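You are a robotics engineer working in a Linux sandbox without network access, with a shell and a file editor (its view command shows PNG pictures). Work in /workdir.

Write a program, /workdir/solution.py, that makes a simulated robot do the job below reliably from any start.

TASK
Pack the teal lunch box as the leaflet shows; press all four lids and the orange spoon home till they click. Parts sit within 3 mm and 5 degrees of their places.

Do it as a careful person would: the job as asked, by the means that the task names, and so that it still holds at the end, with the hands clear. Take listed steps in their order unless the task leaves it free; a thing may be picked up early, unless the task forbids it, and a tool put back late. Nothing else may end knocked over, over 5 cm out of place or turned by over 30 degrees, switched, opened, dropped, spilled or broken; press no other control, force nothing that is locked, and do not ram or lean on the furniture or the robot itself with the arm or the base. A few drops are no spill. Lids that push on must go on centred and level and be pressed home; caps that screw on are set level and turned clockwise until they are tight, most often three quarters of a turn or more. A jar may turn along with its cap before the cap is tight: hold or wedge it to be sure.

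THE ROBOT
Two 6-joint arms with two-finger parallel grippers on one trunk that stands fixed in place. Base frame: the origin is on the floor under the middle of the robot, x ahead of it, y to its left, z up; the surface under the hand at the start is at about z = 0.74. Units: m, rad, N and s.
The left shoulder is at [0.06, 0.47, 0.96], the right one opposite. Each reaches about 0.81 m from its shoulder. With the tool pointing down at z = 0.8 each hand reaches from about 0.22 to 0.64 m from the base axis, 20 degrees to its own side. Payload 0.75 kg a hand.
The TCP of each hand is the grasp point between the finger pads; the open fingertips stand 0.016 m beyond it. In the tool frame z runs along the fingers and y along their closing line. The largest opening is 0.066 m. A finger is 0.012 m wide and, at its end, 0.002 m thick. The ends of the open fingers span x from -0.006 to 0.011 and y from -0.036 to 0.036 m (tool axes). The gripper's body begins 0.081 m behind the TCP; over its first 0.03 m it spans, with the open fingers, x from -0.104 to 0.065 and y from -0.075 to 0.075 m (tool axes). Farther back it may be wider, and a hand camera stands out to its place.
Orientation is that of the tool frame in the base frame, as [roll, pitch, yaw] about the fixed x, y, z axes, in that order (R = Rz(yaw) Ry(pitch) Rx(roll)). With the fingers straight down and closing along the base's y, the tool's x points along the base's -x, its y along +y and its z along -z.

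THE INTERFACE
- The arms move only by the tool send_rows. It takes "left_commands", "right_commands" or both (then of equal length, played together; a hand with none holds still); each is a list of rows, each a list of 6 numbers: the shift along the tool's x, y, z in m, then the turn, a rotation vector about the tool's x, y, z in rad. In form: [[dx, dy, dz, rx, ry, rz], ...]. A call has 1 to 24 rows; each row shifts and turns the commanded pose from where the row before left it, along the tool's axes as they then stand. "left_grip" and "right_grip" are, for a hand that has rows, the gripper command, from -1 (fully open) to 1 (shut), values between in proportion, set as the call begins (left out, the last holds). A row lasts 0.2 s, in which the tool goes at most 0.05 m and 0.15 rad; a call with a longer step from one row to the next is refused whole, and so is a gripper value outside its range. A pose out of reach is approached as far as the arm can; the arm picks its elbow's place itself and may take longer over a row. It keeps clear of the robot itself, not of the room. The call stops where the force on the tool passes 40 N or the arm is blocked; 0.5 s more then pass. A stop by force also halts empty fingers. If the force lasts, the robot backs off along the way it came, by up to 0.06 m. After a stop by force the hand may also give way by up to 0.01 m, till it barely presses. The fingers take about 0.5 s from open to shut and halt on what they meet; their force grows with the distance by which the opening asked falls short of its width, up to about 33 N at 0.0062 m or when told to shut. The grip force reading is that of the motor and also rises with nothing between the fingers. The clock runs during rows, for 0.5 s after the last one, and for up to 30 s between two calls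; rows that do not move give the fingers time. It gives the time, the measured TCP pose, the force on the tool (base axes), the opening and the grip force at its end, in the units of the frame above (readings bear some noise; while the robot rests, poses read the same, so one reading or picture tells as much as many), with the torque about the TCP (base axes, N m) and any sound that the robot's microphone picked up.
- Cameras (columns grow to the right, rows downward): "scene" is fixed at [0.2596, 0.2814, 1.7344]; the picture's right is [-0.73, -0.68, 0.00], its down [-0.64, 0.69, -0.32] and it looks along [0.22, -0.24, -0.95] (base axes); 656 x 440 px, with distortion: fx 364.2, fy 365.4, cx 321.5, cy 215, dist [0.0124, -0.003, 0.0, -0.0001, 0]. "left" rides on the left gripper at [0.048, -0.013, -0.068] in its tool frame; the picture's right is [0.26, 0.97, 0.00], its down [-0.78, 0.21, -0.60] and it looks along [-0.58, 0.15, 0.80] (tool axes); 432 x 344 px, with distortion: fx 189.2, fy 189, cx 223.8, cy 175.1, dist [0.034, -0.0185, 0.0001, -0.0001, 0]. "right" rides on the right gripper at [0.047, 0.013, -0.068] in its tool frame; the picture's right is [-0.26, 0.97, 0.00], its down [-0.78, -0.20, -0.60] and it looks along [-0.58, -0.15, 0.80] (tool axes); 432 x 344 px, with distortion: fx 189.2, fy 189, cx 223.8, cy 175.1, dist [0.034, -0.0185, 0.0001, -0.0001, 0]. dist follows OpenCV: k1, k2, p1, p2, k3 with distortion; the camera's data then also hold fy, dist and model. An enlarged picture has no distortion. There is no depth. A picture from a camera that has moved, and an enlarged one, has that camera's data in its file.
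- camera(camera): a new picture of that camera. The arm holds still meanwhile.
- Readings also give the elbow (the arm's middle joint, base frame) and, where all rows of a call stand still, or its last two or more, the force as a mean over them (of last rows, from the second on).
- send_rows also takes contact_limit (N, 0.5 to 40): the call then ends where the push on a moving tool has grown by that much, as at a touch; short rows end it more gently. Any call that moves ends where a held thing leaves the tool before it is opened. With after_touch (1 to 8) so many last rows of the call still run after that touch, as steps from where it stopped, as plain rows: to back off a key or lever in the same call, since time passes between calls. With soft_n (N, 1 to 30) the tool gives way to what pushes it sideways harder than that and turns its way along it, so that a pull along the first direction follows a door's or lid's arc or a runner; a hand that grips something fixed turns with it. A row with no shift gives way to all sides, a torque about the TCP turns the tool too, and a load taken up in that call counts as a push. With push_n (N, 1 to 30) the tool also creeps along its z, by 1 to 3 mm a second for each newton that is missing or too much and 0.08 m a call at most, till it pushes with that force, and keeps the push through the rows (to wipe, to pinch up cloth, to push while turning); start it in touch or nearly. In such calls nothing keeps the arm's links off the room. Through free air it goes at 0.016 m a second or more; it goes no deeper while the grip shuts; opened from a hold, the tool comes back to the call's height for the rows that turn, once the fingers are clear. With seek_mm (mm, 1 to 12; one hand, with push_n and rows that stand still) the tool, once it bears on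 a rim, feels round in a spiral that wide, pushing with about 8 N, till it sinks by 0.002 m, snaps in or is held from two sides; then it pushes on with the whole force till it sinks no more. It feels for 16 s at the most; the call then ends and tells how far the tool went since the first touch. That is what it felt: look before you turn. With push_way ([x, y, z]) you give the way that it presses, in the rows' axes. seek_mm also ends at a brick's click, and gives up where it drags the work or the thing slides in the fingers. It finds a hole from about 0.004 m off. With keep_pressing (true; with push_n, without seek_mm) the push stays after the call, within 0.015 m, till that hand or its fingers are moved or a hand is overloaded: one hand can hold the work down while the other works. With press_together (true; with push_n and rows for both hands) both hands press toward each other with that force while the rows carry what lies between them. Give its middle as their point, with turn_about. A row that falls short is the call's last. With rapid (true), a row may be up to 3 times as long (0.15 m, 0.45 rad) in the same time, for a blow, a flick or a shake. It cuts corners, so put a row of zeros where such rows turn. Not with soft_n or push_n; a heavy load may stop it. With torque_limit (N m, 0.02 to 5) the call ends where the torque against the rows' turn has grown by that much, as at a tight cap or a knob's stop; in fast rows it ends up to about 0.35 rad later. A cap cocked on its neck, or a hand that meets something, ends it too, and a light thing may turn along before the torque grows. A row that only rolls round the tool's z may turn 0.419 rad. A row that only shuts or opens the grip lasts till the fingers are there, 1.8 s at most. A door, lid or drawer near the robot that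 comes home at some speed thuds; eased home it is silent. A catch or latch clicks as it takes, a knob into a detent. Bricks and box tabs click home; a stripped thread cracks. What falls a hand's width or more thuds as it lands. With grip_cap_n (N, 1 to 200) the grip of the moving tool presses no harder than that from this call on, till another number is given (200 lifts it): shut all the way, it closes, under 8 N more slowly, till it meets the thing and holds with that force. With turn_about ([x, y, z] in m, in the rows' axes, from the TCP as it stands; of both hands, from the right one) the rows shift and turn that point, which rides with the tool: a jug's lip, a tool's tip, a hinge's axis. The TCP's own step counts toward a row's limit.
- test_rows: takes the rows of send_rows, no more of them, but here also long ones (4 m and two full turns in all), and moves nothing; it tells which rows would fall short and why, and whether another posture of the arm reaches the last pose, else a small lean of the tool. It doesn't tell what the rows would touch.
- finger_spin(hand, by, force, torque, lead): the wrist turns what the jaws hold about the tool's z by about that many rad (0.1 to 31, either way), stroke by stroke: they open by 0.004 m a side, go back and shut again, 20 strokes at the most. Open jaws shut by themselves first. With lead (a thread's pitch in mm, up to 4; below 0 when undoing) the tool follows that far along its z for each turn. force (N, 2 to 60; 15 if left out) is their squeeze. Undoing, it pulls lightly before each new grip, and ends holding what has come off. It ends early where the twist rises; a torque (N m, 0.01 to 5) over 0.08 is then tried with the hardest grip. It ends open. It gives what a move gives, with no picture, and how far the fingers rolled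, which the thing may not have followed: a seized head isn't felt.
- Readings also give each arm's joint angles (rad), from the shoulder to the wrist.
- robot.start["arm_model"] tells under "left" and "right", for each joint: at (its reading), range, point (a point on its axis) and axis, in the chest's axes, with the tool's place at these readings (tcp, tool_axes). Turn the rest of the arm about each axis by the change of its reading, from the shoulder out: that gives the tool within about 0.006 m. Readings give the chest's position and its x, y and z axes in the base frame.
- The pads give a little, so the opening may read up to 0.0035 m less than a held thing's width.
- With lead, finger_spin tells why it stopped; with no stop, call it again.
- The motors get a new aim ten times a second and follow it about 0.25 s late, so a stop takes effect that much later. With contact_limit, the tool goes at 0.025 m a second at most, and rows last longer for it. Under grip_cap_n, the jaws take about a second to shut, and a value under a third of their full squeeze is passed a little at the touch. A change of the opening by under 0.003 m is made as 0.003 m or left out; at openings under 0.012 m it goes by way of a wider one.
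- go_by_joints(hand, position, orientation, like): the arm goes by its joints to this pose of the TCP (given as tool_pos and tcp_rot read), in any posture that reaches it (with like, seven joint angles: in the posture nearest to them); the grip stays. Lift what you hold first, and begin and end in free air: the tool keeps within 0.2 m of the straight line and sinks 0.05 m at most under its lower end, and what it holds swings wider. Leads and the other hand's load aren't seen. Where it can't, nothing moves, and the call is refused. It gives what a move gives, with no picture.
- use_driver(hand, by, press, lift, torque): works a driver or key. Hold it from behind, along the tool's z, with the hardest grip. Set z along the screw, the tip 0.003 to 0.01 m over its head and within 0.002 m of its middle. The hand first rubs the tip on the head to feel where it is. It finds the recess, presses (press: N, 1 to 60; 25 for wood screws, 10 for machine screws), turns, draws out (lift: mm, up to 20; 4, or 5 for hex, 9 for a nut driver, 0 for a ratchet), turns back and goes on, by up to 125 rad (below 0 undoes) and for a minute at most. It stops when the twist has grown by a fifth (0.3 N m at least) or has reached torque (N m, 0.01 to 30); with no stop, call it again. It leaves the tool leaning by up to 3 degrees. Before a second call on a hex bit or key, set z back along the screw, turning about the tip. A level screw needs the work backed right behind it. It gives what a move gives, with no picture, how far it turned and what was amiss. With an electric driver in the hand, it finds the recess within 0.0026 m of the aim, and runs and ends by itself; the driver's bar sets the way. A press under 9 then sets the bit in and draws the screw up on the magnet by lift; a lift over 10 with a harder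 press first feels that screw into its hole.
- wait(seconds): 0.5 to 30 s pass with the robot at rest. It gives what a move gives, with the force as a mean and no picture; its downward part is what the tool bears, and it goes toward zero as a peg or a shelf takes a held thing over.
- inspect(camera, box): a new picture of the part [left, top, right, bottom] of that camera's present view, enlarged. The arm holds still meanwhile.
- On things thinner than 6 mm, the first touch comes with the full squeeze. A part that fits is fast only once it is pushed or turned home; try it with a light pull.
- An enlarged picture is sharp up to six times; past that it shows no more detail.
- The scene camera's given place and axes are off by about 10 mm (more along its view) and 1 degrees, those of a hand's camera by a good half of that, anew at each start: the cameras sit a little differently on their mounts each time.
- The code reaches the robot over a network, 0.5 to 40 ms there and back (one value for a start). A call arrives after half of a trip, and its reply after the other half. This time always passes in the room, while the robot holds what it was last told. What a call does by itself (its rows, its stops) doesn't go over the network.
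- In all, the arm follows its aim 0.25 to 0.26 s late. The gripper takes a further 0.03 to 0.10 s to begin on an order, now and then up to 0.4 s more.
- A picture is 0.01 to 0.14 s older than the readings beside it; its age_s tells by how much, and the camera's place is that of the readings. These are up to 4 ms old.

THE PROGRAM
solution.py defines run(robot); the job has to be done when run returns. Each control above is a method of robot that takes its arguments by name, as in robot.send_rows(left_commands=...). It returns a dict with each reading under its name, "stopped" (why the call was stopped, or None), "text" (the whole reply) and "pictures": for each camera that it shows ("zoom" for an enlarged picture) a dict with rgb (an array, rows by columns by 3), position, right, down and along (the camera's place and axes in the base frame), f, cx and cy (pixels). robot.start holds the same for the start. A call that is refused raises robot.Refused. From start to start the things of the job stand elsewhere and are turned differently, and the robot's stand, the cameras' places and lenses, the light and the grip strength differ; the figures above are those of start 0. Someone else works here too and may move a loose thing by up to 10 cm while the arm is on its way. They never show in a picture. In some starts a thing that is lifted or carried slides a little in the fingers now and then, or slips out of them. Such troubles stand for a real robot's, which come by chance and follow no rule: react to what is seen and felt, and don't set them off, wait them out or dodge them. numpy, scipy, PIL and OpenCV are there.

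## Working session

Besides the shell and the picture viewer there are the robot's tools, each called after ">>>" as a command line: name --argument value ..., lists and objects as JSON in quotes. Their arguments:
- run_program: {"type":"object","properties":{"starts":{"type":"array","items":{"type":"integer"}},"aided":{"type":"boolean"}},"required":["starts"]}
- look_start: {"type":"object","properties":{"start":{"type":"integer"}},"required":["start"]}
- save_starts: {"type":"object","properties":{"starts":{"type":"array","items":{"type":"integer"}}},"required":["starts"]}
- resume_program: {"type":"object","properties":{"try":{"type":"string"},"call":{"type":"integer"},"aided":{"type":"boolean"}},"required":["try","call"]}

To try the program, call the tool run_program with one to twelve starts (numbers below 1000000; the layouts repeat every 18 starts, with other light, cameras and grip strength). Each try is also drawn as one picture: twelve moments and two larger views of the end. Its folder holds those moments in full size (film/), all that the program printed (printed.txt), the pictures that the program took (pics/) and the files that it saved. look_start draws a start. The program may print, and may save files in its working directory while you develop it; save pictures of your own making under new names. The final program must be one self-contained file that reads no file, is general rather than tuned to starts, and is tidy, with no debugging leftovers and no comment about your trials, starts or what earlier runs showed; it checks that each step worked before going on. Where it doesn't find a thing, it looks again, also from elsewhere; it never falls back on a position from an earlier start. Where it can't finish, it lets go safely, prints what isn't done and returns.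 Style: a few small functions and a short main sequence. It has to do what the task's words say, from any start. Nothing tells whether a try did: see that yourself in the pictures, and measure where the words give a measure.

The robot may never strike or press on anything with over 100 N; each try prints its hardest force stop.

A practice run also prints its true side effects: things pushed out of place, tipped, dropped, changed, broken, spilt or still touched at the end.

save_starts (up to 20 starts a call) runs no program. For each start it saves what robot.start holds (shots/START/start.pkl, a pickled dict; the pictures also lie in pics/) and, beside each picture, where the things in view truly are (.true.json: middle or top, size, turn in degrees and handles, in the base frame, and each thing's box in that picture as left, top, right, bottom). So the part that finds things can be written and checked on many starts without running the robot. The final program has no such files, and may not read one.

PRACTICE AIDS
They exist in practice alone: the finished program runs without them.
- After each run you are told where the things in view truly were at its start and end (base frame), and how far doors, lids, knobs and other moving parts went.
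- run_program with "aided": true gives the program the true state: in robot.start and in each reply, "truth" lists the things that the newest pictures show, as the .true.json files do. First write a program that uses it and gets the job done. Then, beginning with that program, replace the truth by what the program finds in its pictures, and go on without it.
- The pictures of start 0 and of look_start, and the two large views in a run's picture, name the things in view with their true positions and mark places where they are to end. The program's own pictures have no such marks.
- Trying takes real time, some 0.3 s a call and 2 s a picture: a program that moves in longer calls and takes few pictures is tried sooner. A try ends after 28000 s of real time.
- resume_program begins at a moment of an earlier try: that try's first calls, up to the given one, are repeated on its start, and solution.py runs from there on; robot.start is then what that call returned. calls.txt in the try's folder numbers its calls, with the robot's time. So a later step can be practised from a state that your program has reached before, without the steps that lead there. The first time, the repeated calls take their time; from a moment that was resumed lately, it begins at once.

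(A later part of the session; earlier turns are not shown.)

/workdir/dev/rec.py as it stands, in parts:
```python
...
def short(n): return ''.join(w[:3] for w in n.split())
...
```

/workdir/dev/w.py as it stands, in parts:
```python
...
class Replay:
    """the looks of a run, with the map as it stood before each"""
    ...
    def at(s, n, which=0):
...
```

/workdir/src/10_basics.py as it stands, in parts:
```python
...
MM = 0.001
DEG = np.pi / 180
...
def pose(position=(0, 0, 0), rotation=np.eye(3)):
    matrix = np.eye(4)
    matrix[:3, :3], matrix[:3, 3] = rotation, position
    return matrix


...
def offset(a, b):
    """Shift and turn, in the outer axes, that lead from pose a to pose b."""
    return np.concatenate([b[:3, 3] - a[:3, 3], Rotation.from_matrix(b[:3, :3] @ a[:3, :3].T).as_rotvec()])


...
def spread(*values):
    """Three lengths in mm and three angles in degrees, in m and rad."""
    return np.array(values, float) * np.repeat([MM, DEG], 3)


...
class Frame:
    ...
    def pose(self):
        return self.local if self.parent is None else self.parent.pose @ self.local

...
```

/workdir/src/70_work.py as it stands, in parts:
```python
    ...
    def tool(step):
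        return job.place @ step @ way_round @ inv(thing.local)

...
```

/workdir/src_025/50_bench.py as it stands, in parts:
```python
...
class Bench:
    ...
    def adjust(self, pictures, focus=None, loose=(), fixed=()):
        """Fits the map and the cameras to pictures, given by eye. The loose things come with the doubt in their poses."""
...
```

```bash
cd /workdir && cat src/20_shapes.py src/30_vision.py
```

```text
# ---------------------------------------------------------------- shapes, in mm from the middle of a thing's foot

class Piece:
    """A convex solid. If it has a colour, its outline is looked for, from the height floor up.

    Within its halo, the edges of other things can't be told from its own.
    """

    def __init__(self, points, colour=None, solid=True, floor=-np.inf, halo=0):
        self.points, self.colour, self.floor, self.halo = np.vstack(points) * MM, colour, floor * MM, halo * MM
        self.middle = (self.points.min(0) + self.points.max(0)) / 2
        self.radius = norm(self.points - self.middle, axis=1).max()
        self.planes = np.unique(ConvexHull(self.points).equations.round(7), axis=0) if solid else None

    def edges(self, spacing):
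        """Points along the solid's edges, and across its faces."""
        pairs = {tuple(sorted(pair)) for face in ConvexHull(self.points).simplices for pair in combinations(face, 2)}
        return np.vstack([np.linspace(a, b, int(norm(b - a) / spacing) + 2) for a, b in self.points[list(pairs)]])

    def cut(self, depths):
        """Its part in front of a plane, given how far its points lie before that."""
        front, back = depths > 0, depths <= 0
        share = (depths[front, None] / (depths[front, None] - depths[back]))[..., None]
        crossings = self.points[front, None] * (1 - share) + self.points[back] * share
        return np.vstack([self.points[front], crossings.reshape(-1, 3)])

    def corners(self, pixels):
        return cv2.convexHull(pixels.astype(np.float32), returnPoints=False)[:, 0]

    def hides(self, eye, points, foreign):
        rays = points - eye
        hidden = norm(np.cross(rays, self.middle - eye), axis=1) < (self.radius + self.halo) * norm(rays, axis=1)
        normals = self.planes[:, :3]
        slope = rays[hidden] @ normals.T + 1e-12
        crossing = -(normals @ eye + self.planes[:, 3] + 0.3 * MM - self.halo * foreign[hidden, None]) / slope
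        hidden[hidden] = np.where(slope < 0, crossing, 0).max(1) < np.where(slope > 0, crossing, 1).min(1).clip(max=1)
        return hidden


class Line(Piece):
    """A closed edge, with its colour on the left as seen from above."""

    def __init__(self, points, colour):
        super().__init__(points, colour, solid=False)

    def cut(self, depths):
        ahead, deeper = np.roll(self.points, -1, 0), np.roll(depths, -1)
        crossings = self.points + (ahead - self.points) * (depths / (depths - deeper + 1e-12))[:, None]
        return np.stack([self.points, crossings], 1)[np.c_[depths > 0, depths * deeper < 0]]

    def corners(self, pixels):
        return np.arange(len(pixels))[::-1]


class Face(Line):
    """The rim of a face, which shows only from the front."""

    def corners(self, pixels):
        return super().corners(pixels)[:None if cv2.contourArea(pixels.astype(np.float32), oriented=True) < 0 else 1]


class Space(Piece):
    """Room to be kept out of, which hides nothing."""

    def hides(self, eye, points, foreign):
        return np.zeros(len(points), bool)


class Body(Frame):
    """A thing. It looks the same after a turn by period degrees; if ends is 2, only details tell one end from the other."""

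    def __init__(self, name, pieces, period=360, ends=1):
        super().__init__(np.eye(4))
        self.name, self.pieces, self.period, self.ends, self.found = name, pieces, period * DEG, ends, False
        self.symmetries = np.array([at(yaw=yaw) for yaw in range(0, 360, period)])
        self.points = np.vstack([piece.points for piece in pieces])
        self.radius = norm(self.points[:, :2], axis=1).max()
        self.middle = np.array([0, 0, self.points[:, 2].max() / 2])


def circle(radius, z, x=0, y=0):
    angles = np.arange(48) * np.pi / 24
    return np.c_[x + radius * np.cos(angles), y + radius * np.sin(angles), np.full(48, z)]


def rounded(length, width, radius, z):
    angles = (np.arange(4)[:, None] + np.linspace(0, 1, 4)).ravel() * np.pi / 2
    centres = np.repeat([(1, 1), (-1, 1), (-1, -1), (1, -1)], 4, axis=0) * (length / 2 - radius, width / 2 - radius)
    return np.c_[centres + radius * np.c_[np.cos(angles), np.sin(angles)], np.full(16, z)]


def slab(length, width, radius, *levels):
    """A rounded block; each level is a height and how far the sides stand in there."""
    return [rounded(length - 2 * inset, width - 2 * inset, max(radius - inset, 0.1), z) for z, inset in levels]


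def lathe(*levels):
    return [circle(radius, z) for z, radius in levels]


def block(xs, ys, zs):
    return list(product(xs, ys, zs))


def box_shape():
    pieces = [Piece(slab(228, 158, 5.6, (1, 0), (57.8, 0.2)), "teal", solid=False, floor=15),
              Line(rounded(227.6, 157.6, 5.4, 57.8), "bright"), Line(rounded(222.4, 152.4, 2.8, 57.8)[::-1], "bright"),
              Line(rounded(222.4, 152.4, 2.8, 57.8)[::-1], "lit"), Line(rounded(227.6, 157.6, 5.4, 0.5), "any"), Piece(block((-111, 111), (-76, 76), (0, 4)))]
    for side in (1, -1):
        pieces += [Piece(block([111 * side], (-77, 77), (0, 57.8)) + block([113.8 * side], (-74, 74), (0, 57.8))),
                   Piece(block((-112, 112), [76 * side], (0, 57.8)) + block((-109, 109), [78.8 * side], (0, 57.8))),
                   Piece(block((107 * side, 111 * side), (8, 17), (4, 50))),
                   Piece(block((17.5 + 16 * side, 26.5 + 16 * side), (-76, -72), (4, 50)))]
    return pieces + [Line(circle(r, z, x, 45), "any") for x in (-70, 0, 70) for r, z in ((23.25, 4.3), (25.06, 8.1))]


def divider_shape(length, ribs=()):
    half = length / 2
    top = [(-half, -1.5, 46), (half, -1.5, 46), (half, 1.5, 46), (-half, 1.5, 46)]
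    return ([Piece(block((-half, half), (-1.5, 1.5), (0, 46)), "cream"), Line(top, "bright")]
            + [Piece(block((x - 1, x + 1), (-5.5, -1), (0, 39)), "any") for x in ribs])


def box_lid_shape():
    clips = [block((30 * end, 38 * end), (-50 + 6.3 * side, -50 + 9.3 * side), (9, 17.6)) for end in (1, -1) for side in (1, -1)]
    return [Piece(slab(232, 162, 7.7, (6, 0.5), (6.5, 0), (8.5, 0), (9, 0.5)), "teal", halo=2.5),
            Line(rounded(231.4, 161.4, 7.4, 8.7), "bright"), Line(rounded(231.6, 161.6, 7.5, 6.2), "bright"),
            Piece(slab(222, 152, 4, (0, 2), (2, 0), (6, 0))), Line(rounded(220, 150, 4, 1), "any"),
            Piece(slab(89.7, 16.1, 2.5, (9, 0), (25, 0), (26.4, 0.6), (27, 2)), "cream"),
            Piece(block((-50.4, -47), (-59, -41), (9, 16.3)), "cream")] + [Piece(clip, "cream") for clip in clips]


def spoon_shape():
    bowl = np.vstack(lathe((0, 4), (1.5, 8.2), (4, 11.7), (7.5, 14.9), (9.3, 16))) * (1.36, 1, 1) + (45.3, 0, 0)
    return [Piece(block((-66.6, 25), (-5.9, 5.9), (0.2, 9.8)), "orange"), Piece(bowl, "orange")]


def pot_shape(colour):
    return [Piece(lathe((0, 21.2), (1.2, 22.4), (39.3, 25), (40, 24.4)), colour)]


def pot_lid_shape(colour):
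    return [Piece(lathe((0, 28.5), (10, 28.5), (11, 27.5)), colour)]


def burrito_shape():
    """A roll of rounded square section with flat ends. Only its upper part looks silver; the rest mirrors what is around it."""
    unit, turned = circle(1, 0)[:, [2, 0, 1]], (-1, -1, 1)
    square = np.sign(unit) * np.abs(unit) ** 0.72 * (0, 17.7, 18.2)
    rim = 0.83 * square + (49.7, 0, 18)
    half = np.vstack([square + (39.5, 0, 18), rim, (52.9, 0, 18)])
    silver = np.vstack([radius * unit + (x, 0, 21) for x, radius in ((43, 15), (48, 13), (50, 9))])
    return [Space([half, half * turned], "any"), Face([rim], "any"), Face([rim * turned], "any"), Piece([silver, silver * turned], "foil")]


def ice_shape():
    return [Piece(slab(72, 20, 3, (0, 3), (0.9, 0.9), (3, 0), (42, 0), (44.1, 0.9), (45, 3)), "blue")]


def mandarin_shape():
    return [Piece(lathe(*zip((0, 2, 6, 12, 18, 25, 31, 35, 37), (12, 18, 22.6, 24.85, 25, 24.2, 21.5, 16, 10))), "orange")]


def tray_shape(width, colour):
    rims = [block((side * width / 2, side * (width / 2 - 6)), (-168, 168), (0, 11)) for side in (1, -1)]
    rims += [block((4 - width / 2, width / 2 - 4), (side * 172, side * 166), (0, 11)) for side in (1, -1)]
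    return [Piece(slab(width, 344, 14, (1, 0), (9, 0)), colour, solid=False), Piece(slab(width, 344, 14, (0, 0), (4, 0))), *map(Space, rims)]


def surroundings_shape(width, inward):
    """Around a tray whose y leads away from the robot: the table's edge, the leaflet behind it, and others' things beside it."""
    along = (-inward * (width / 2 + 200), inward * (width / 2 + 300))
    blocks = [block(along, (-400, -205), (0, 3)), block((along[0], -inward * (width / 2 + 40)), (-172, 210), (0, 60))]
    return [Space(corners) for corners in blocks + [block(along, (207 + 20 * k, 400), (0, 60 + 60 * k)) for k in range(4)]]


def finger_section(side, behind):
    """The corners of a finger so far behind its tip, in the tool's axes and with the fingers shut."""
    return block((-1.04 - 0.34 * behind, 8.6 + 0.206 * behind),
                 (side * (0.1 + 0.088 * behind), side * (1.6 + 0.43 * behind)), [16 - behind])


def finger_shape(side):
    return [Piece(finger_section(side, 0) + finger_section(side, 34), "dark"),
            Piece(block((-15, 18), (side * 1, side * 19), [-16]) + block((-33, 30), (side * 2, side * 28), (-34, -66)))]


def forearm_shape():
    return [Piece(block((-45, 45), (-45, 45), (-40, 340)))]


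def palm_shape():
    return [Piece(block((-104, 65), (-75, 75), (-130, -81))), Piece(block((-45, 45), (-45, 45), (-260, -130)))]


# ---------------------------------------------------------------- fitting shapes to pictures

HUES = {  # each colour's range, as a stretch in the plane of warmth and greenness
    "green": (0.2 + 0.55j, 0.95 + 0.68j), "red": (0.85 - 0.28j, 2.1 - 0.4j), "yellow": (1.35 + 0.45j, 2.6 + 0.95j),
    "orange": (1.35 + 0.14j, 2.6 + 0.3j), "wood": (0.6 + 0.08j, 1.1 + 0.15j), "foil": (0.02j, 0.3 + 0.05j),
}
FOIL_GRAIN = 2 * MM  # how ragged the edge of crumpled foil looks
DETAILS = "any", "lit"  # the colours of faint edges, which are looked for only once the rest fits
CHANCE = np.random.default_rng(0)

Outline = namedtuple("Outline", "body piece points normals grain")


def likeness(rgb, colour):
    """A measure that is higher by one or more on a thing of this colour than beside it."""
    red, green, blue = np.moveaxis(np.log(rgb + 8), -1, 0)
    if colour in ("bright", "lit"):
        return 8 * green
    if colour == "dark":
        return -3 * np.maximum(red, np.maximum(green, blue))
    if colour == "teal":
        return 4.5 * np.minimum(green - red, 0.6)
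    if colour == "blue":
        return 5 * np.minimum(blue - green, 0.4)
    if colour == "cream":
        return 2.5 * red + 5 * np.minimum(red - blue, 0.45)
    start, end = HUES[colour]
    hue = red - blue + 1j * (green - (red + blue) / 2) - start
    return -2 * np.log(np.abs(hue - (hue / (end - start)).real.clip(0, 1) * (end - start)) + 0.15)


class Picture:
    """An undistorted picture and the frame of the camera that took it."""

    def __init__(self, data, camera):
        self.rgb = cv2.GaussianBlur(data["rgb"].astype(np.float32), (0, 0), 0.7)
        self.f, self.centre, self.camera = data["f"], np.array([data["cx"], data["cy"]]), camera
        self.size = np.array(self.rgb.shape[1::-1])
        self.maps = {}

    def project(self, points):
        local = apply(inv(self.camera.pose), points)
        depth = np.maximum(local[..., 2], 5 * MM)
        return local[..., :2] / depth[..., None] * self.f + self.centre, depth

    def contains(self, pixels):
        return ((pixels > 3) & (pixels < self.size - 4)).all(-1)

    def likeness(self, colour, x, y):
        if colour not in self.maps:
            self.maps[colour] = likeness(self.rgb, colour).astype(np.float32).ravel()
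        column, row = (np.clip(value + 0.5, 0, size - 1).astype(np.int32) for value, size in zip((x, y), self.size))
        return self.maps[colour].take(row * self.size[0] + column)


def outline(picture, body, piece, spacing):
    """Points along a piece's outline, in the body's frame, with their outward normals in the picture."""
    place = body.pose
    points = piece.cut(apply(inv(picture.camera.pose) @ place, piece.points)[:, 2] - 25 * MM)
    if len(points) < 3:
        return Outline(body, piece, points[:0], points[:0, :2], 1)
    pixels, depth = picture.project(apply(place, points))
    first = piece.corners(pixels)
    second = np.roll(first, -1)
    steps = pixels[second] - pixels[first]
    lengths = norm(steps, axis=1).clip(1e-9, 3000)
    lengths *= np.sqrt(50 / lengths).clip(0.5, 1)  # a long edge tells little more than a short one
    ends = np.cumsum(lengths)
    along = np.arange(spacing / 2, ends[-1], spacing)
    side = np.searchsorted(ends, along)
    a, b, share = first[side], second[side], 1 - (ends[side] - along) / lengths[side]
    share = (share * depth[a] / (share * depth[a] + (1 - share) * depth[b]))[:, None]
    normals = steps[side][:, ::-1] * (1, -1) / norm(steps[side], axis=1)[:, None]
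    grain = max(1, FOIL_GRAIN * picture.f / depth.mean()) if piece.colour == "foil" else 1
    samples = (1 - share) * points[a] + share * points[b]
    keep = samples[:, 2] > piece.floor
    if piece.colour in ("bright", "lit"):  # a top is brighter than its wall where that is in sight, and elsewhere may be lit
        rays, ways = samples - apply(inv(place), picture.camera.pose[:3, 3]), points[b] - points[a]
        keep = (np.cross(ways, rays)[:, 2] < -0.1 * norm(ways, axis=1) * norm(rays, axis=1)) == (piece.colour == "bright")
    return Outline(body, piece, samples[keep], normals[keep], grain)


def trace(picture, bodies, scene, fine=False, spacing=5, crop=True):
    """The outlines of bodies, as far as the scene leaves them in sight."""
    lines = [outline(picture, body, piece, spacing) for body in bodies for piece in body.pieces
             if piece.colour and (fine or piece.colour not in DETAILS)]
    world = np.vstack([np.zeros((0, 3))] + [apply(line.body.pose, line.points) for line in lines])
    seen = picture.contains(picture.project(world)[0]) | (not crop)
    owners = np.array([id(line.body) for line in lines for _ in line.points])
    for body in scene:
        back = inv(body.pose)
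        eye, local = apply(back, picture.camera.pose[:3, 3]), apply(back, world)
        for piece in body.pieces:
            if piece.planes is not None:
                seen[seen] = ~piece.hides(eye, local[seen], owners[seen] != id(body))
    keeps = np.split(seen, np.cumsum([len(line.points) for line in lines]))
    return [line._replace(points=line.points[keep], normals=line.normals[keep]) for line, keep in zip(lines, keeps) if keep.any()]


def tint(picture, body):
    """How much the inside of a body's outline speaks for or against it by its colour, from about -1 to 1."""
    piece = body.pieces[-1]
    x, y = picture.project(apply(body.pose, 0.7 * piece.points + 0.3 * piece.middle))[0].T
    return picture.likeness(piece.colour, x, y).mean() - 2.5 if piece.colour in HUES else 0


def contrast(picture, lines, shifts, margin, count):
    """For each shift of the lines, the share of about count of their points that lie within margin of a fitting edge."""
    back = inv(picture.camera.pose)
    every = max(1, sum(len(line.points) for line in lines) // count)
    total, used, first = np.zeros(len(shifts)), 0, 0
    for line in lines:
        points, normals = line.points[first::every], line.normals[first::every].astype(np.float32)
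        first = (first - len(line.points)) % every
        local = apply(back @ line.body.pose, points).astype(np.float32)
        x, y, z = (a[:, None] + b for a, b in zip((shifts @ back[:3, :3].T).astype(np.float32).T, local.T))
        scale = np.float32(picture.f) / np.maximum(z, 0.02)
        x, y = x * scale + np.float32(picture.centre[0]), y * scale + np.float32(picture.centre[1])
        dx, dy = normals.T * np.float32(margin * line.grain)
        inside, outside = (picture.likeness(line.piece.colour, x + k * dx, y + k * dy) for k in (-1, 1))
        total, used = total + np.clip(inside - outside, -0.3, 1).sum(1), used + len(points)
    return total / max(used, 1)


def best_shifts(sights, shifts, margin, usual=np.inf):
    """The shifts that lay lines best on pictures, with their scores, best first. A sight is a picture, lines and a sign."""
    def score(width, count):
        sizes = [np.sqrt(sum(len(line.points) for line in lines)) for _, lines, _ in sights]
        return sum(size * contrast(picture, lines, sign * shifts, width, count + 2 * len(lines))
                   for size, (picture, lines, sign) in zip(sizes, sights)) / max(sum(sizes), 1) - 0.03 * (norm(shifts, axis=1) / usual) ** 2
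    shifts = shifts[np.argsort(-score(margin, 12))[:60 + len(shifts) // 30]]
    scores = (score(margin, 130) + 0.3 * score(margin / 2, 130)) / 1.3
    order = np.argsort(-scores)
    return shifts[order], scores[order]


def find_edges(picture, line, reach):
    """For each point of a line, how many pixels outside it the three likeliest edges lie, and how clear they are (0 to 1)."""
    pixels, normals = picture.project(apply(line.body.pose, line.points))[0], line.normals * line.grain
    steps = np.arange(-reach - 3.5, reach + 3.6, 0.5)
    ray = pixels[:, None] + steps[:, None] * normals[:, None]
    profile = sum(cv2.remap(picture.rgb, (ray + aside * normals[:, None, ::-1] * (1, -1)).astype(np.float32), None,
                            cv2.INTER_LINEAR, borderMode=cv2.BORDER_REPLICATE) for aside in (-1.5, 0, 1.5)) / 3
    slope = norm(profile[:, 8:-4] - profile[:, 4:-8], axis=2) / (profile[:, 6:-6].max(2) + 40)
    fall = np.ones_like(slope)
    if line.piece.colour != "any":
        like = likeness(profile, line.piece.colour)
        fall = np.clip(like[:, 2:-10] - like[:, 10:-2], 0, 1)
        if line.piece.colour == "foil":
            slope = np.maximum(like[:, 4:-8] - like[:, 8:-4], 0) / 6
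    low, top, high, fall = slope[:, :-2], slope[:, 1:-1], slope[:, 2:], fall[:, 1:-1]
    clarity = np.minimum(top / 0.1, 1) * np.clip(2 * fall - 0.3, 0, 1)
    clarity *= (top >= low) & (top > high) & (clarity > 0.3)
    shifts = steps[7:-7] + 0.25 * np.clip((high - low) / np.maximum(2 * top - low - high, 1e-6), -1, 1)
    best = np.argsort(-clarity * np.sqrt(top) * np.exp(-0.5 * (steps[7:-7] / reach) ** 2))[:, :3]
    return np.take_along_axis(shifts, best, 1), np.take_along_axis(clarity, best, 1)


def sensitivity(picture, line):
    """By how many pixels a line's points move outward as they shift and turn about the origin."""
    world, normals = apply(line.body.pose, line.points), line.normals / line.grain
    pixels, depth = picture.project(world)
    slope = np.c_[normals * picture.f, -((pixels - picture.centre) * normals).sum(1)] / depth[:, None]
    slope = slope @ picture.camera.pose[:3, :3].T
    return np.c_[slope, np.cross(world, slope)]


def lever(frame):
    """The shift and turn about the origin that a small step of a frame amounts to."""
    axes = frame.parent.pose[:3, :3] if frame.parent else np.eye(3)
    return np.block([[axes, np.cross(frame.pose[:3, 3], axes, axis=0)], [np.zeros((3, 3)), axes]])


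@dataclass
class Match:
    """How an outline agrees with pictures: the hits among the count of its main points, and the same with its details."""
    hits: int = 0
    count: int = 0
    all_hits: int = 0
    all_count: int = 0

    def __add__(self, other):
        return Match(*np.add(astuple(self), astuple(other)))

    @property
    def share(self):
        return max(self.hits / (self.count + 4), 0.9 * self.all_hits / (self.all_count + 4))

    @property
    def merit(self):
        return 1.5 * self.all_hits - 0.5 * self.all_count


def total(matches, bodies):
    return sum((matches[body] for body in bodies if body in matches), Match())


class Guess:
    """Frames that may be moved, each with how far off its present pose may be. Steps count in these spreads."""

    def __init__(self, spreads):
        self.frames, self.spreads = list(spreads), np.array(list(spreads.values()))
        self.poses = self.present()

    def offsets(self):
        steps = [offset(first, frame.local) for first, frame in zip(self.poses, self.frames)]
        return (steps / np.maximum(self.spreads, 1e-9) * (self.spreads > 0)).ravel()

    def slopes(self, sights):
        """By how many pixels the points of lines in pictures move outward with each step."""
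        levers = [lever(frame) * spreads for frame, spreads in zip(self.frames, self.spreads)]
        return np.vstack([sensitivity(picture, line) @ np.hstack([
            ((frame in line.body.chain()) - (frame in picture.camera.chain())) * matrix
            for frame, matrix in zip(self.frames, levers)]) for picture, line in sights])

    def move(self, steps):
        for frame, step in zip(self.frames, steps.reshape(-1, 6) * self.spreads):
            frame.local = moved(frame.local, step)

    def present(self):
        return [frame.local for frame in self.frames]

    def restore(self, poses):
        for frame, local in zip(self.frames, poses):
            frame.local = local

    def undo(self):
        self.restore(self.poses)


def surprise(offsets):
    """How many points on edges it takes to make such offsets believable. Large ones do happen, as when a thing slips."""
    return 8 * np.log1p(offsets ** 2 / 4).sum(-1)


def settle(slopes, edges, clarity, offsets, trials, scales):
    """Draws each trial step toward the edges that are near it. Gives the best one, and its stiffness."""
    for scale in scales:
        misses = edges - (trials @ slopes.T)[..., None]
        weights = clarity / (1 + (misses / scale) ** 2) ** 2 / max(1, scale) ** 2
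        weights *= weights == weights.max(-1, keepdims=True)
        springs = 1.5 / (1 + (offsets + trials) ** 2 / 4)
        stiffness = (slopes.T * weights.sum(-1)[:, None]) @ slopes + springs[:, None] * np.eye(len(offsets))
        pull = (weights * misses).sum(-1) @ slopes - springs * (offsets + trials)
        trials = trials + np.linalg.solve(stiffness, pull[..., None])[..., 0]
    gains = (clarity / (1 + (edges - (trials @ slopes.T)[..., None]) ** 2)).max(-1).sum(-1)
    best = (gains - surprise(offsets + trials)).argmax()
    return trials[best], stiffness[best]


def search(slopes, edges, clarity, offsets, scales, leaps):
    """The step that lays most points on edges. In a leap, points that lie on none are tried on those around them."""
    step, stiffness = settle(slopes, edges, clarity, offsets, np.zeros((1, len(offsets))), scales)
    for _ in range(leaps):
        misses = edges - (slopes @ step)[:, None]
        ways = np.linalg.solve(stiffness, slopes.T).T
        play = (ways * slopes).sum(1, keepdims=True) + 0.001
        odds = np.cumsum(clarity * np.sqrt(play.clip(max=4)) * ((np.abs(misses) < 1.3) * clarity == 0).all(1, keepdims=True))
        rows, which = np.unravel_index(np.searchsorted(odds, odds[-1] * CHANCE.random(24)), edges.shape)
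        ways = ways[rows] / play[rows] * misses[rows, which, None]
        step, stiffness = settle(slopes, edges, clarity, offsets, step + np.vstack([0 * step, ways]), (3, 2, 1.4, 1))
    return step


def fit(pictures, bodies, scene, guess, rounds=((6, 0), (4, 0), (2, 0), (2, 0))):
    """Moves the frames of a guess till the bodies fit the pictures, and tells how well each body then matches.

    Each round has a reach in pixels and a number of leaps.
    """
    matches = {body: Match() for body in bodies}
    for reach, leaps in rounds:
        sights = [(picture, line) for picture in pictures for line in trace(picture, bodies, scene, fine=reach <= 10)]
        if not sights:
            return matches
        edges, clarity = map(np.vstack, zip(*(find_edges(*sight, reach) for sight in sights)))
        slopes, offsets = guess.slopes(sights), guess.offsets()
        step, used = -offsets, slopes.any(0)
        step[used] = search(slopes[:, used], edges, clarity, offsets[used], min(reach, 8) * np.array([0.6, 0.4, 0.3]), leaps)
        guess.move(step)
    hits = ((np.abs(edges - (slopes @ step)[:, None]) < 1.3) & (clarity > 0)).any(1)
    for (_, line), good in zip(sights, np.split(hits, np.cumsum([len(line.points) for _, line in sights]))):
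        main = line.piece.colour not in DETAILS
        matches[line.body] += Match(main * good.sum(), main * len(good), good.sum(), len(good))
    return matches
```

```bash
cd /workdir && ./show 026_start106 3 203r 211r 218r 238r 242r 263r; cat dev/rec.py; cat dev/rs.py; cat mk; ./lg 026_start106 195 245 | cut -c1-220
```

```text
import pickle, time, os, traceback
np.set_printoptions(precision=2, suppress=True, linewidth=220)
LOG = open('log.txt', 'w'); U = spread(1, 1, 1, 1, 1, 1); TAP = None; T0 = time.time()
import builtins
def say(*a): builtins.print(f'[{len(TAP.log)} {TAP.time:.0f} {time.time() - T0:.0f}]', *a, file=LOG, flush=True)
class Tap:
    """records every call"""
    def __init__(s, robot):
        s.r = robot; s.start = robot.start; s.Refused = robot.Refused; s.log = [('start', {}, dict(robot.start), None)]; s.tag = None; s.truth = {}; s.time = 0; s.limit = 2600; s.seen = {}; s.see(robot.start)
    def see(s, r):
        if r.get('truth'): s.truth = r['truth']; s.seen.update({x['name']: [x] for x in s.truth})
    def __getattr__(s, name):
        def f(**kw):
            if s.time > s.limit: raise TimeoutError
            r = getattr(s.r, name)(**kw); s.log.append((name, kw, r, s.tag)); s.see(r); s.time = r.get('time', s.time)
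            odd = {k: v for k, v in r.items() if v is not None and not k.startswith(('left', 'right', 'chest')) and 'times;' not in k and 'allow a turn' not in k and 'so far' not in k and k not in ('text', 'truth', 'pictures', 'time')}
            if odd or any(w in r.get('text', '') for w in ('click', 'thud', 'sound', 'heard')): say('   !!', odd, [l for l in r['text'].split('\n') if any(w in l for w in ('click', 'thud', 'sound', 'heard'))])
            return r
        return f
    def save(s): pickle.dump(s.log, open('log.pkl', 'wb'))
def overlay(P, bodies, scene, k=2, reach=2, gamma=0.75):
    im = (255 * (np.clip(P.rgb, 0, 255) / 255) ** gamma).astype(np.uint8)
    im = cv2.resize(im, None, fx=k, fy=k, interpolation=cv2.INTER_CUBIC)
    for l in trace(P, bodies, scene, fine=True):
        e, c = find_edges(P, l, reach); j = (np.abs(e) + 99 * (c == 0)).argmin(1); m, c = e[np.arange(len(j)), j], c[np.arange(len(j)), j]; px = P.project(apply(l.body.pose, l.points))[0]
        for u, mm, cc in zip(px, m, c):
            col = (0, 255, 0) if cc > 0 and abs(mm) < 0.6 else (255, 255, 0) if cc > 0 and abs(mm) < 1.3 else (255, 0, 0) if cc > 0 else (255, 0, 255)
            cv2.circle(im, tuple(np.round(((u + .5) * k - .5) * 8).astype(int)), 9, col, -1, cv2.LINE_AA, 3)
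    return im
def short(n): return ''.join(w[:3] for w in n.split())
def state(b):
    fr = b.kit + [f for h in (*b.hands, b.overhead) for f in (h.tool, h.camera)]
    return dict(frames=[(f.local.copy(), fr.index(f.parent) if f.parent else None, f.found) for f in fr], names=[t.name for t in b.kit], over=b.overhead.doubt,
                hands=[dict(bias=h.bias.copy(), memories=h.memories[-1:], doubt=h.doubt, q=h.q.copy(), width=h.width, load=b.kit.index(h.load) if h.load else None, arm=h.forearm.local, lead=h.lead.copy(), command=h.command.copy()) for h in b.hands])
STATES = []
def versus(b, thing, host):
    """map and truth: thing in the host's frame"""
    def true(t):
        c = [x for x in TAP.truth if x['name'] == t.name] or getattr(TAP, 'seen', {}).get(t.name) if t is host else [x for x in TAP.truth if x['name'] == t.name]
        if not c: return None
        x = min(c, key=lambda x: norm(t.pose[:2, 3] - SHIFT[0] - x['centre'][:2])); return flat(*x['centre'], x['yaw'] * DEG)
    SHIFT = [np.zeros(2)]; h = true(host)
    if h is None: return ''
    SHIFT[0] = host.pose[:2, 3] - h[:2, 3]; a = true(thing)
    if a is None or h is None: return ''
    m = inv(h) @ a
    c = lambda t: pose((t.points.min(0) + t.points.max(0)) / 2); e = inv(host.pose @ c(host)) @ thing.pose @ c(thing)
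    return f'true {m[:3, 3] / MM} yaw {yaw_of(m) / DEG:.0f} tilt {[x.get("tilt") for x in TAP.truth if x["name"] == thing.name]} map-true {(e - m)[:3, 3] / MM}'
def spy():
    g = globals(); adjust = Bench.adjust
    def adjust2(b, pictures, focus=None, loose=(), fixed=()):
        before = {h: h.tool.local for h in pictures}; n = len(TAP.log); STATES.append((n, TAP.tag, [h.side for h in pictures], focus and b.kit.index(focus), {b.kit.index(k): v for k, v in dict(loose).items()}, state(b)))
        M = adjust(b, pictures, focus, loose, fixed)
        say('  look', *[f'{h.side[0]} {offset(before[h], h.tool.local) / U}' for h in pictures], ' '.join(f'{short(t.name)}:{m.share:.2f}/{m.count}' for t, m in M.items() if m.count > 9))
        for h, P in pictures.items():
            cv2.imwrite(f'v{n:04d}{h.side[0]}.jpg', overlay(P, b.things() + h.fingers, b.scene())[..., ::-1])
            if h.load: say('    in hand', h.load.local[:3, 3] / MM, Rotation.from_matrix(h.load.local[:3, :3]).as_euler('xyz') / DEG, ' in box', offset(np.eye(4), inv(b.box.pose) @ h.load.pose) / U, versus(b, h.load, b.box))
        return M
    Bench.adjust = adjust2
    swoop = Arm.swoop
    def swoop2(h, top, goal, spot, wrist):
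        n = len(TAP.log); swoop(h, top, goal, spot, wrist); say('  swoop', len(TAP.log) - n, offset(goal @ pose(spot), h.read @ pose(spot)) / U, 'dq', (h.q[3:] - wrist) * 1000)
    tv = g['travel']
    def tv2(b, h, goal):
        r = h.reading(goal); tv(b, h, goal); say('  swoop travel', h.side[0], offset(r, h.read) / U)
    g['travel'] = tv2
    Arm.swoop = swoop2
    lower = Hand.lower
    def lower2(h, spot, *goals):
        ok = lower(h, spot, *goals); say('  lower', ok, offset(goals[-1] @ pose(spot), h.tool.pose @ pose(spot)) / U); return ok
    Hand.lower = lower2
    press = Arm.press
    def press2(h, *a, **k):
        r = h.read; n = len(TAP.log); ok = press(h, *a, **k); say('  press', offset(r, h.read) / U, ' '.join('%.1f:%.0f%s' % ((x[2][h.side + '_tool_pos'][2] - r[2, 3]) / MM, x[2][h.side + '_force'][2], '*' * bool(x[2].get('heard'))) for x in TAP.log[n:])); return ok
    Arm.press = press2
    wr = Hand.wriggle
    def wr2(h, spot, goal, sway):
        wr(h, spot, goal, sway); say('  wriggle', offset(goal @ pose(spot), h.tool.pose @ pose(spot)) / U)
    Hand.wriggle = wr2
    slid = Bench.has_slid
    def slid2(b, h, P):
        l = h.load.local; r = slid(b, h, P)
        if r: say('SLID', offset(l, h.load.local) / U)
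        return r
    Bench.has_slid = slid2
    g['print'] = lambda *a: say('TROUBLE', *a)
    cs = g['check_seat']
    def cs2(b, job):
        try: cs(b, job)
        finally: say('END', job.thing.name, np.array(job.misfit()) / U[[0, 0, 3]], 'done' * job.done, versus(b, job.thing, b.box))
    g['check_seat'] = cs2
    grip = Hand.grip
    def grip2(h, w, *a):
        grip(h, w, *a); say(f'  grip {h.side[0]} {w / MM:.1f} -> {h.width / MM:.1f}', TAP.log[-1][2][h.side + '_grip_force'])
    Hand.grip = grip2
    def traced(name, show):
        f = g[name]
        def f2(*a, **k):
            say(name, *[x.thing.name if isinstance(x, Job) else getattr(x, 'name', getattr(x, 'side', '')) for x in a[1:]]); t = time.process_time()
            r = f(*a, **k)
            if show: say(' ', name, '->', show(r, *a), f'cpu {time.process_time() - t:.1f}')
            return r
        g[name] = f2
    def eul(m): return f'{apply(m, TIP) / MM} {Rotation.from_matrix(m[:3, :3] @ about_y(np.pi)).as_euler("yxz") / DEG}'
    for name, show in dict(seek=lambda r, *a: r, find_again=None, tamp=None, put_back=None, fetch=None, deliver=None, take_stock=None, choose_grip=lambda r, *a: (eul(r[0]), eul(r[1])[-16:]), choose_seat=lambda r, *a: (round(yaw_of(r[0]) / DEG), round(r[1] / MM, 1)),
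                           choose_stand=lambda r, b, *a: (b.box.pose[:2, 3] / MM, round(yaw_of(b.box.pose) / DEG), r and (r[0].side, eul(r[1]), r[3][:2, 3] / MM, round(yaw_of(r[3]) / DEG)))).items():
        if name in g: traced(name, show)
real_run = globals().get('run')
def main(R):
    g = globals(); pk = g['pack']
    def pk2(b, job, rest): R.tag = job.thing.name; return pk(b, job, rest)
    g['pack'] = pk2
    real_run(R)
def run(robot):
    global TAP
    TAP = Tap(robot); spy()
    try: main(TAP)
    except Exception: say(traceback.format_exc())
    finally: TAP.save(); pickle.dump(STATES, open('states.pkl', 'wb')); say('cpu', time.process_time())


class Replay:
    """the looks of a run, with the map as it stood before each"""
    def __init__(s, run):
        s.L = pickle.load(open(f'/workdir/runs/{run}/log.pkl', 'rb')); s.S = pickle.load(open(f'/workdir/runs/{run}/states.pkl', 'rb'))
    def at(s, n, which=0):
        e = [x for x in s.S if x[0] == n][which]; st = e[-1]
        class F: start = s.L[0][2]
        b = Bench(F); jobs = list_jobs(b)
        for nm in st['names'][len(b.kit):]:
            if nm == 'surroundings': b.add(nm, surroundings_shape(*((228, 1) if b.kit[-1].name == 'board' else (268, -1))))
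            else: b.add(nm, tray_shape(*((228, 'wood') if nm == 'board' else (268, 'dark'))), 180)
        fr = b.kit + [f for h in (*b.hands, b.overhead) for f in (h.tool, h.camera)]; b.overhead.doubt = st.get('over', 1); b.trays = [t for t in b.kit if t.name in ('board', 'tray')]
        for h, d in zip(b.hands, st['hands']):
            h.__dict__.update(d); h.load = b.kit[d['load']] if d['load'] is not None else None; h.read = h.forward(h.q); h.forearm.local = d.get('arm', h.forearm.local)
            for f, w in zip(h.fingers, (1, -1)): f.local = pose((0, w * h.width / 2, 0))
        for f, (l, p, fo) in zip(fr, st['frames']): f.local, f.parent, f.found = l, fr[p] if p is not None else None, fo
        P = {}
        for side in e[2]:
            h = getattr(b, side.replace('scene', 'overhead')); r = [x[2] for x in s.L[:n] if x[0] == 'inspect' and x[1]['camera'] == side][-1]; P[h] = Picture(r['pictures']['zoom'], h.camera)
        class T: truth = ([x[2]['truth'] for x in s.L[:n] if x[2].get('truth')] or [[]])[-1]; log = []; time = 0
        focus = b.kit[e[3]] if len(e) > 5 and e[3] is not None else None
        return b, jobs, P, focus, {b.kit[k]: v for k, v in e[-2].items()}
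def resumed(R, run, n):
    """the bench of an earlier run at its look n, on the live robot"""
    Q = Replay(run); b, jobs, P, focus, loose = Q.at(n); b.robot.robot = R; R.log += [('pad', {}, {}, None)] * (n - len(R.log)); R.log[0] = Q.L[0]
    for e in Q.L[n - 3:n]: R.see(e[2])
    b.adjust(P, focus, loose); del Q
    return b, jobs
#!/bin/bash
# mk dev/x.py : solution.py = sources + recorder + experiment
cd /workdir; cat src/*.py dev/rec.py "$@" > solution.py; python3 -m py_compile solution.py
195 look l [-0.2 0.3 0 0 0 0] r [0.8 -0.6 -0.8 0 -0.4 -0.1] tealunbox:.82/235 shodiv:.84/52 shodiv:.29/20
195 END short divider [1.6 0 0] done true [6.3 -33 -2] yaw -90 tilt [3, 0] map-true [0.7 -0.8 0.4]
195 choose_stand -> (array([379.3, 139.4]), -78, None) cpu 1.5
195 fetch short divider
195 choose_grip -> ('[16 0 33.3] [-43 -5 180]', '[-43 0 180]') cpu 0.2
198 look r [0.1 4.8 -3.2 0.4 1.2 0.9] tealunbox:.73/10 shodiv:.86/24
203 look r [-4.8 -0.2 -0.3 -0.6 2 -0.7] shodiv:.76/62
206 lower True [-6.7 -1.9 -7.1 -0.5 1.6 0.1]
206 TROUBLE short divider: the fingers did not get down to the short divider
208 choose_stand -> (array([379.3, 139.4]), -78, None) cpu 1.4
208 fetch short divider
208 choose_grip -> ('[-16 0 33.3] [-43 0 0]', '[-43 0 0]') cpu 0.2
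211 look r [-2.9 2 -3.3 0.5 0 -0.3] tealunbox:.59/13 shodiv:.50/30
218 look r [-1.2 1.7 0 0.1 -0.4 -0.1] shodiv:.33/62
218 TROUBLE short divider: the short divider is not where it was
220 take_stock
222 look r [1 -2.3 0 0.2 0.1 0.6] tealunbox:.82/143 shodiv:.75/48
223 look s [0.1 -0.1 1.5 0 0.2 -0.1] tealunbox:.97/181 shodiv:.82/51
224 look s [0 0 -0.7 0 0 0] tealunbox:.94/86
225 look s [0.1 -0.1 0.8 0 0 0] tealunbox:.91/61 shodiv:.88/37
225 find_again short divider
228 look r [-5.9 -0.8 1.5 -0.4 0 0] tealunbox:.80/51
230 look r [-0.5 0.8 -1.7 0.3 -0.3 0.2] tealunbox:.82/18
230 seek -> True cpu 1.6
230 find_again orange spoon
232 look r [-0.5 0.7 0 0.1 0.1 0.1] tealunbox:.79/159 shodiv:.89/42
235 look r [-5.4 0.1 3.4 -0.5 0 0.2] tealunbox:.79/20 shodiv:.83/19 shodiv:.50/36
235 seek -> True cpu 1.1
235 choose_stand -> (array([376.3 , 140.1]), -78, None) cpu 1.5
235 fetch short divider
235 choose_grip -> ('[16 0 33.3] [-43 0 180]', '[-43 0 180]') cpu 0.2
238 look r [-4.9 0.1 0.1 0.1 -0.5 -0.6] tealunbox:.58/13 shodiv:.62/44
242 look r [-0.8 0.3 0.3 0 -0.5 -0.1] shodiv:.38/60
242 TROUBLE short divider: the short divider is not where it was
244 take_stock
```

View /workdir/pics/a.png

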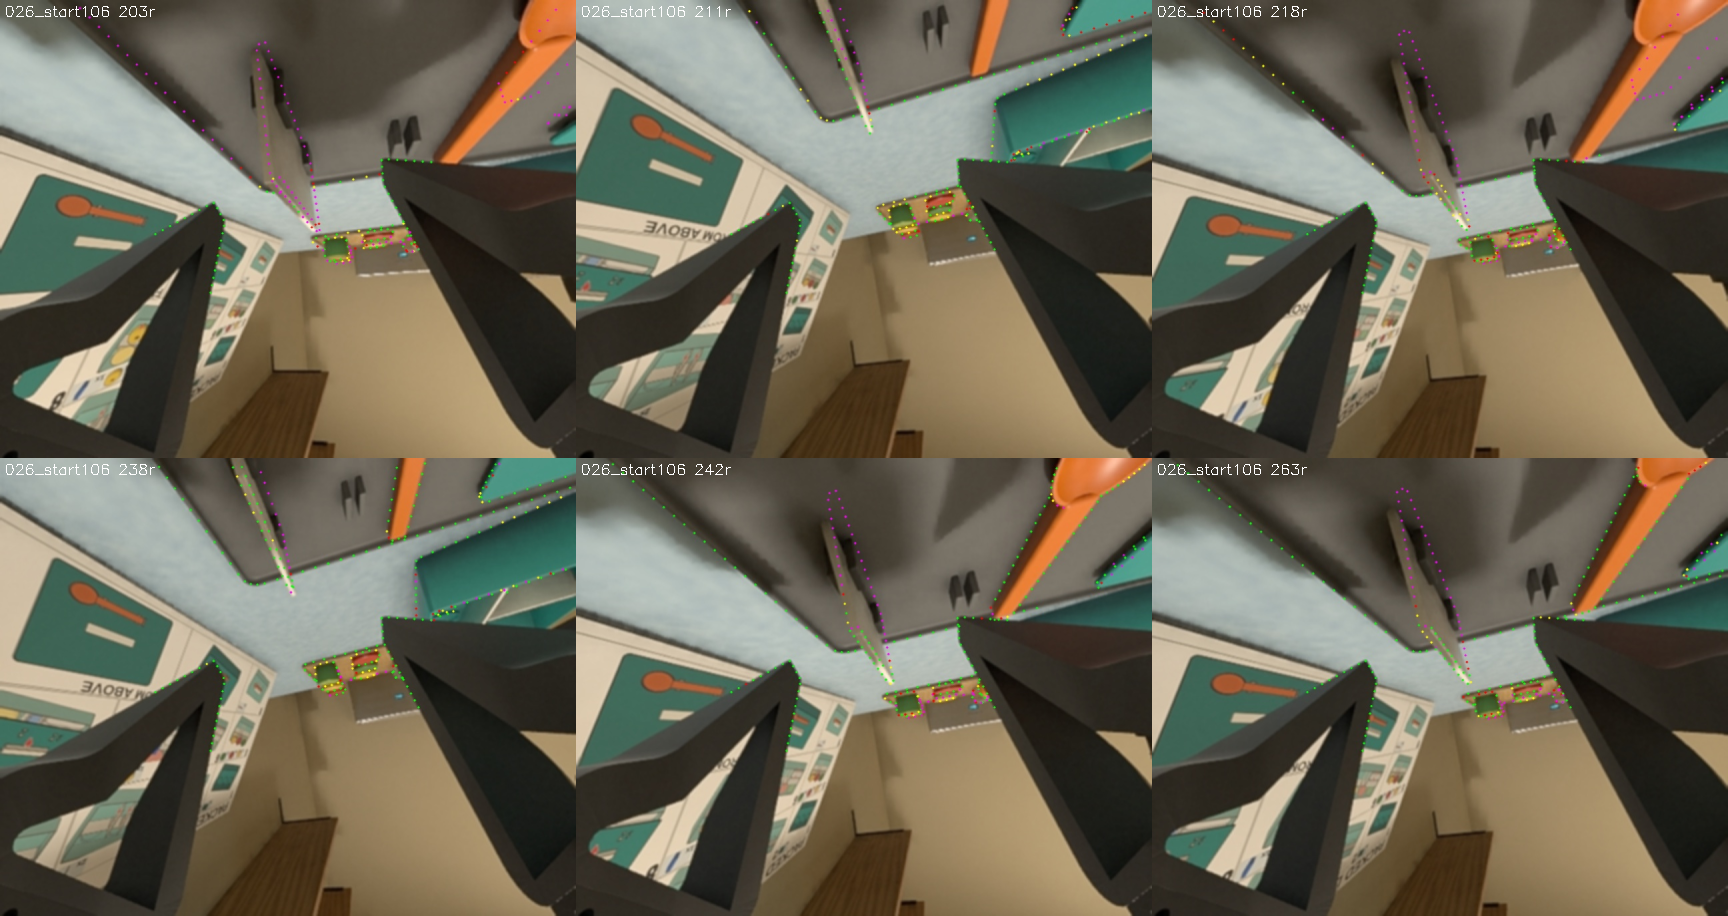

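```bash
cd /workdir && cat dev/w.py | head -60; cat p; ./p <<'EOF'
from w import *
Q = Replay('026_start106')
for n in (198, 203, 211, 218, 238, 242, 263):
  for sp in (None, spread(4,4,2,2,3,3)):
    b, jobs, P, focus, loose = Q.at(n)
    if sp is not None: loose = {focus: sp}
    before = b.right.tool.local
    M = b.adjust(P, focus, loose)
    print(n, 'tilt' if sp is not None else 'up  ', offset(before, b.right.tool.local)/U, Rotation.from_matrix(focus.pose[:3,:3]).as_euler('xyz')/DEG, focus.local[:3,3]/MM, ' '.join(f'{short(t.name)}:{m.share:.2f}/{m.count}' for t, m in M.items() if m.count > 9))
EOF
```

```text
# offline helpers on top of the real sources
import sys, glob, pickle, time, json, os
sys.path.insert(0, '/workdir/dev')
from sheet import load, pic, mosaic, sheet
for f in sorted(glob.glob('/workdir/src/*.py')): exec(compile(open(f).read(), f, 'exec'))
exec(open('/workdir/dev/rec.py').read().replace("open('log.txt', 'w')", "sys.stdout").replace('def run(', 'def run_('))
def given(p): return pose(p['position'], Rotation.from_matrix(np.array([p['right'], p['down'], p['along']]).T).as_matrix())
draw = overlay
def ms(M): return ' '.join(f'{short(b.name)}:{m.share:.2f}/{m.count}' for b, m in M.items() if m.count)
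def eul(m): return f'{apply(m, TIP) / MM} {Rotation.from_matrix(m[:3, :3] @ about_y(np.pi)).as_euler("yxz") / DEG}'
def true_bench(s):
    """a bench with the map filled from the truth of a saved start"""
    class F: start = pickle.load(open(f'/workdir/shots/{s}/start.pkl', 'rb'))
    tr = json.load(open(glob.glob(f'/workdir/shots/{s}/pics/*scene.true.json')[0])); tr = tr if isinstance(tr, list) else tr.get('things', tr)
    b = Bench(F); jobs = list_jobs(b); tr = list(tr)
    for t in b.kit[:]:
        x = next(x for x in tr if x['name'] == t.name); tr.remove(x)
        t.local = flat(*x['centre'][:2], TABLE + .004 * (t is not b.box), x['yaw'] * DEG); t.found = True
    tray = b.add('tray', tray_shape(268, 'dark'), 180); tray.local = jobs[0].thing.local @ at(0, -83, -4)
    board = b.add('board', tray_shape(228, 'wood'), 180)
    pots = np.mean([j.thing.pose[:3, 3] for j in jobs[3:6]], 0); P = sorted((j.thing.pose[:2, 3] for j in jobs[3:6]), key=lambda p: p[1]); y = np.arctan2(*(P[2] - P[0])[::-1]) + np.pi
    board.local = flat(*pots[:2], TABLE, y) @ at(0, -133)
    for t, w, i in ((tray, 268, -1), (board, 228, 1)):
        t.found = True; u = b.add('surroundings', surroundings_shape(w, i)); u.parent, u.found = t, True
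    b.trays = [board, tray]
    return b, jobs
class Replay:
    """the looks of a run, with the map as it stood before each"""
    def __init__(s, run):
        s.L = pickle.load(open(f'/workdir/runs/{run}/log.pkl', 'rb')); s.S = pickle.load(open(f'/workdir/runs/{run}/states.pkl', 'rb'))
    def at(s, n, which=0):
        global TAP
        e = [x for x in s.S if x[0] == n][which]; st = e[-1]
        class F: start = s.L[0][2]
        b = Bench(F); jobs = list_jobs(b)
        for nm in st['names'][len(b.kit):]:
            if nm == 'surroundings': b.add(nm, surroundings_shape(*((228, 1) if b.kit[-1].name == 'board' else (268, -1))))
            else: b.add(nm, tray_shape(*((228, 'wood') if nm == 'board' else (268, 'dark'))), 180)
        fr = b.kit + [f for h in (*b.hands, b.overhead) for f in (h.tool, h.camera)]; b.overhead.doubt = st.get('over', 1); b.trays = [t for t in b.kit if t.name in ('board', 'tray')]
        for h, d in zip(b.hands, st['hands']):
            h.__dict__.update(d); h.load = b.kit[d['load']] if d['load'] is not None else None; h.read = h.forward(h.q); h.forearm.local = d.get('arm', h.forearm.local)
            for f, w in zip(h.fingers, (1, -1)): f.local = pose((0, w * h.width / 2, 0))
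        for f, (l, p, fo) in zip(fr, st['frames']): f.local, f.parent, f.found = l, fr[p] if p is not None else None, fo
        P = {}
        for side in e[2]:
            h = getattr(b, side.replace('scene', 'overhead')); r = [x[2] for x in s.L[:n] if x[0] == 'inspect' and x[1]['camera'] == side][-1]; P[h] = Picture(r['pictures']['zoom'], h.camera)
        class T: truth = ([x[2]['truth'] for x in s.L[:n] if x[2].get('truth')] or [[]])[-1]; log = []; time = 0
        TAP = T
        focus = b.kit[e[3]] if len(e) > 5 and e[3] is not None else None
        return b, jobs, P, focus, {b.kit[k]: v for k, v in e[-2].items()}
def views(b, P, k=2): return [overlay(p, b.things() + h.fingers, b.scene(), k) for h, p in P.items()]
def save(ims, cols=2):
    w = min(864, 1728 // cols); ims = [cv2.resize(i, (w, w * 688 // 864), interpolation=cv2.INTER_AREA) for i in ims]
    while len(ims) % cols: ims.append(ims[0] * 0)
    cv2.imwrite('/workdir/pics/a.png', np.vstack([np.hstack(ims[i:i + cols]) for i in range(0, len(ims), cols)])[..., ::-1])
def track(run, lo, hi, side, spot=TIP, frame=None):
    """the read pose after each call, against the first, in the box's axes"""
    R = Replay(run); n = max(x[0] for x in R.S if x[0] <= lo); b = R.at(n, -1)[0]; h = getattr(b, side); A = b.box.pose[:3, :3]; first = None
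    if h.load is not None and spot is TIP: spot = apply(h.load.local, h.load.middle)
    for i in range(lo - 1, hi):
#!/bin/bash
# runs python from stdin with dev/v.py loaded; removes the old picture first
cd /workdir; rm -f pics/a.png; { echo "import sys; sys.path.insert(0,'/workdir/dev')"; cat; } > /tmp/a$$.py; OMP_NUM_THREADS=1 python3 /tmp/a$$.py; rm /tmp/a$$.py
198 up   [-0.18  4.71 -3.39  0.4   1.18  0.83] [  0.     0.   -91.33] [-60.35 140.23   4.  ] tealunbox:0.73/10 shodiv:0.86/24 greguapot:0.76/13 redpotlid:0.71/10 boa:0.50/16 tra:0.61/32
198 tilt [-1.71  4.94 -3.02  0.38  0.88  0.68] [  1.55  -0.16 -90.99] [-60.49 140.37   3.99] tealunbox:0.73/10 shodiv:0.86/24 greguapot:0.76/13 redpotlid:0.71/10 boa:0.50/16 tra:0.64/32
203 up   [-1.64 -1.05  0.26 -0.61  1.87 -0.3 ] [  0.     0.   -90.12] [-59.63 138.59   4.  ] shodiv:0.76/62 greguapot:0.71/13 redpotlid:0.67/11 oraspo:0.23/18 boa:0.53/15 tra:0.20/26
203 tilt [-5.73  0.64 -1.29 -0.18  0.39 -0.67] [  1.6   -0.15 -90.94] [-59.6  134.25   3.46] shodiv:0.82/47 greguapot:0.59/13 redpotlid:0.67/11 oraspo:0.21/20 boa:0.58/15 tra:0.78/28
211 up   [-2.87  2.34 -3.61  0.42  0.04 -0.3 ] [ 0.    0.   89.19] [-58.1  131.93   4.  ] tealunbox:0.58/13 lunboxlid:0.60/16 shodiv:0.45/34 greguapot:0.76/13 redpotlid:0.73/11 boa:0.60/16 tra:0.85/36
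211 tilt [-2.92  2.05 -3.33  0.45  0.01 -0.26] [-0.93  0.28 89.01] [-58.77 132.66   3.63] tealunbox:0.60/13 lunboxlid:0.50/16 shodiv:0.64/24 greguapot:0.76/13 redpotlid:0.67/11 boa:0.60/16 tra:0.88/36
218 up   [-0.87  2.88 -1.13  0.24 -0.65 -0.06] [ 0.    0.   89.04] [-54.84 130.31   4.  ] lunboxlid:0.53/15 shodiv:0.33/62 greguapot:0.47/13 redpotlid:0.60/11 oraspo:0.00/21 boa:0.62/17 tra:0.76/34
218 tilt [-2.51  3.81 -1.32  0.28 -0.67 -0.3 ] [-6.24  0.63 88.37] [-56.96 134.74   3.19] lunboxlid:0.56/14 shodiv:0.87/41 greguapot:0.47/13 redpotlid:0.67/11 oraspo:0.04/21 boa:0.62/17 tra:0.85/36
238 up   [-4.88  0.11  0.15  0.05 -0.49 -0.57] [  0.     0.   -91.57] [-52.34 128.87   4.  ] tealunbox:0.58/13 lunboxlid:0.70/19 shodiv:0.61/45 greguapot:0.65/13 redpotlid:0.67/11 oraspo:0.77/18 boa:0.61/14 tra:0.90/38
238 tilt [-4.82  0.1   0.17  0.03 -0.48 -0.58] [  0.99  -0.52 -92.47] [-51.37 130.14   3.7 ] tealunbox:0.58/13 lunboxlid:0.70/19 shodiv:0.73/29 greguapot:0.65/13 redpotlid:0.73/11 oraspo:0.77/18 boa:0.61/14 tra:0.91/39
242 up   [-0.85  0.72  0.42 -0.03 -0.42 -0.09] [  0.     0.   -91.91] [-51.58 128.32   4.  ] lunboxlid:0.59/18 shodiv:0.36/60 greguapot:0.53/13 redpotlid:0.67/11 oraspo:0.78/51 boa:0.58/15 tra:0.89/33
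242 tilt [-0.83  0.6   0.43 -0.04 -0.39 -0.09] [  6.88  -0.31 -91.73] [-54.54 133.78   4.48] lunboxlid:0.55/18 shodiv:0.79/52 greguapot:0.47/13 redpotlid:0.67/11 oraspo:0.73/51 boa:0.61/14 tra:0.89/34
263 up   [-0.86  1.19  0.46 -0.11 -0.44 -0.24] [ 0.    0.   88.25] [-55.84 128.14   4.  ] lunboxlid:0.60/16 shodiv:0.33/63 greguapot:0.53/13 redpotlid:0.60/11 oraspo:0.83/43 boa:0.61/14 tra:0.90/45
263 tilt [-0.85  1.16  0.46 -0.11 -0.42 -0.24] [-6.41  0.12 88.24] [-56.36 133.38   4.02] lunboxlid:0.60/16 shodiv:0.81/44 greguapot:0.53/13 redpotlid:0.60/11 oraspo:0.79/43 boa:0.61/14 tra:0.90/45
```

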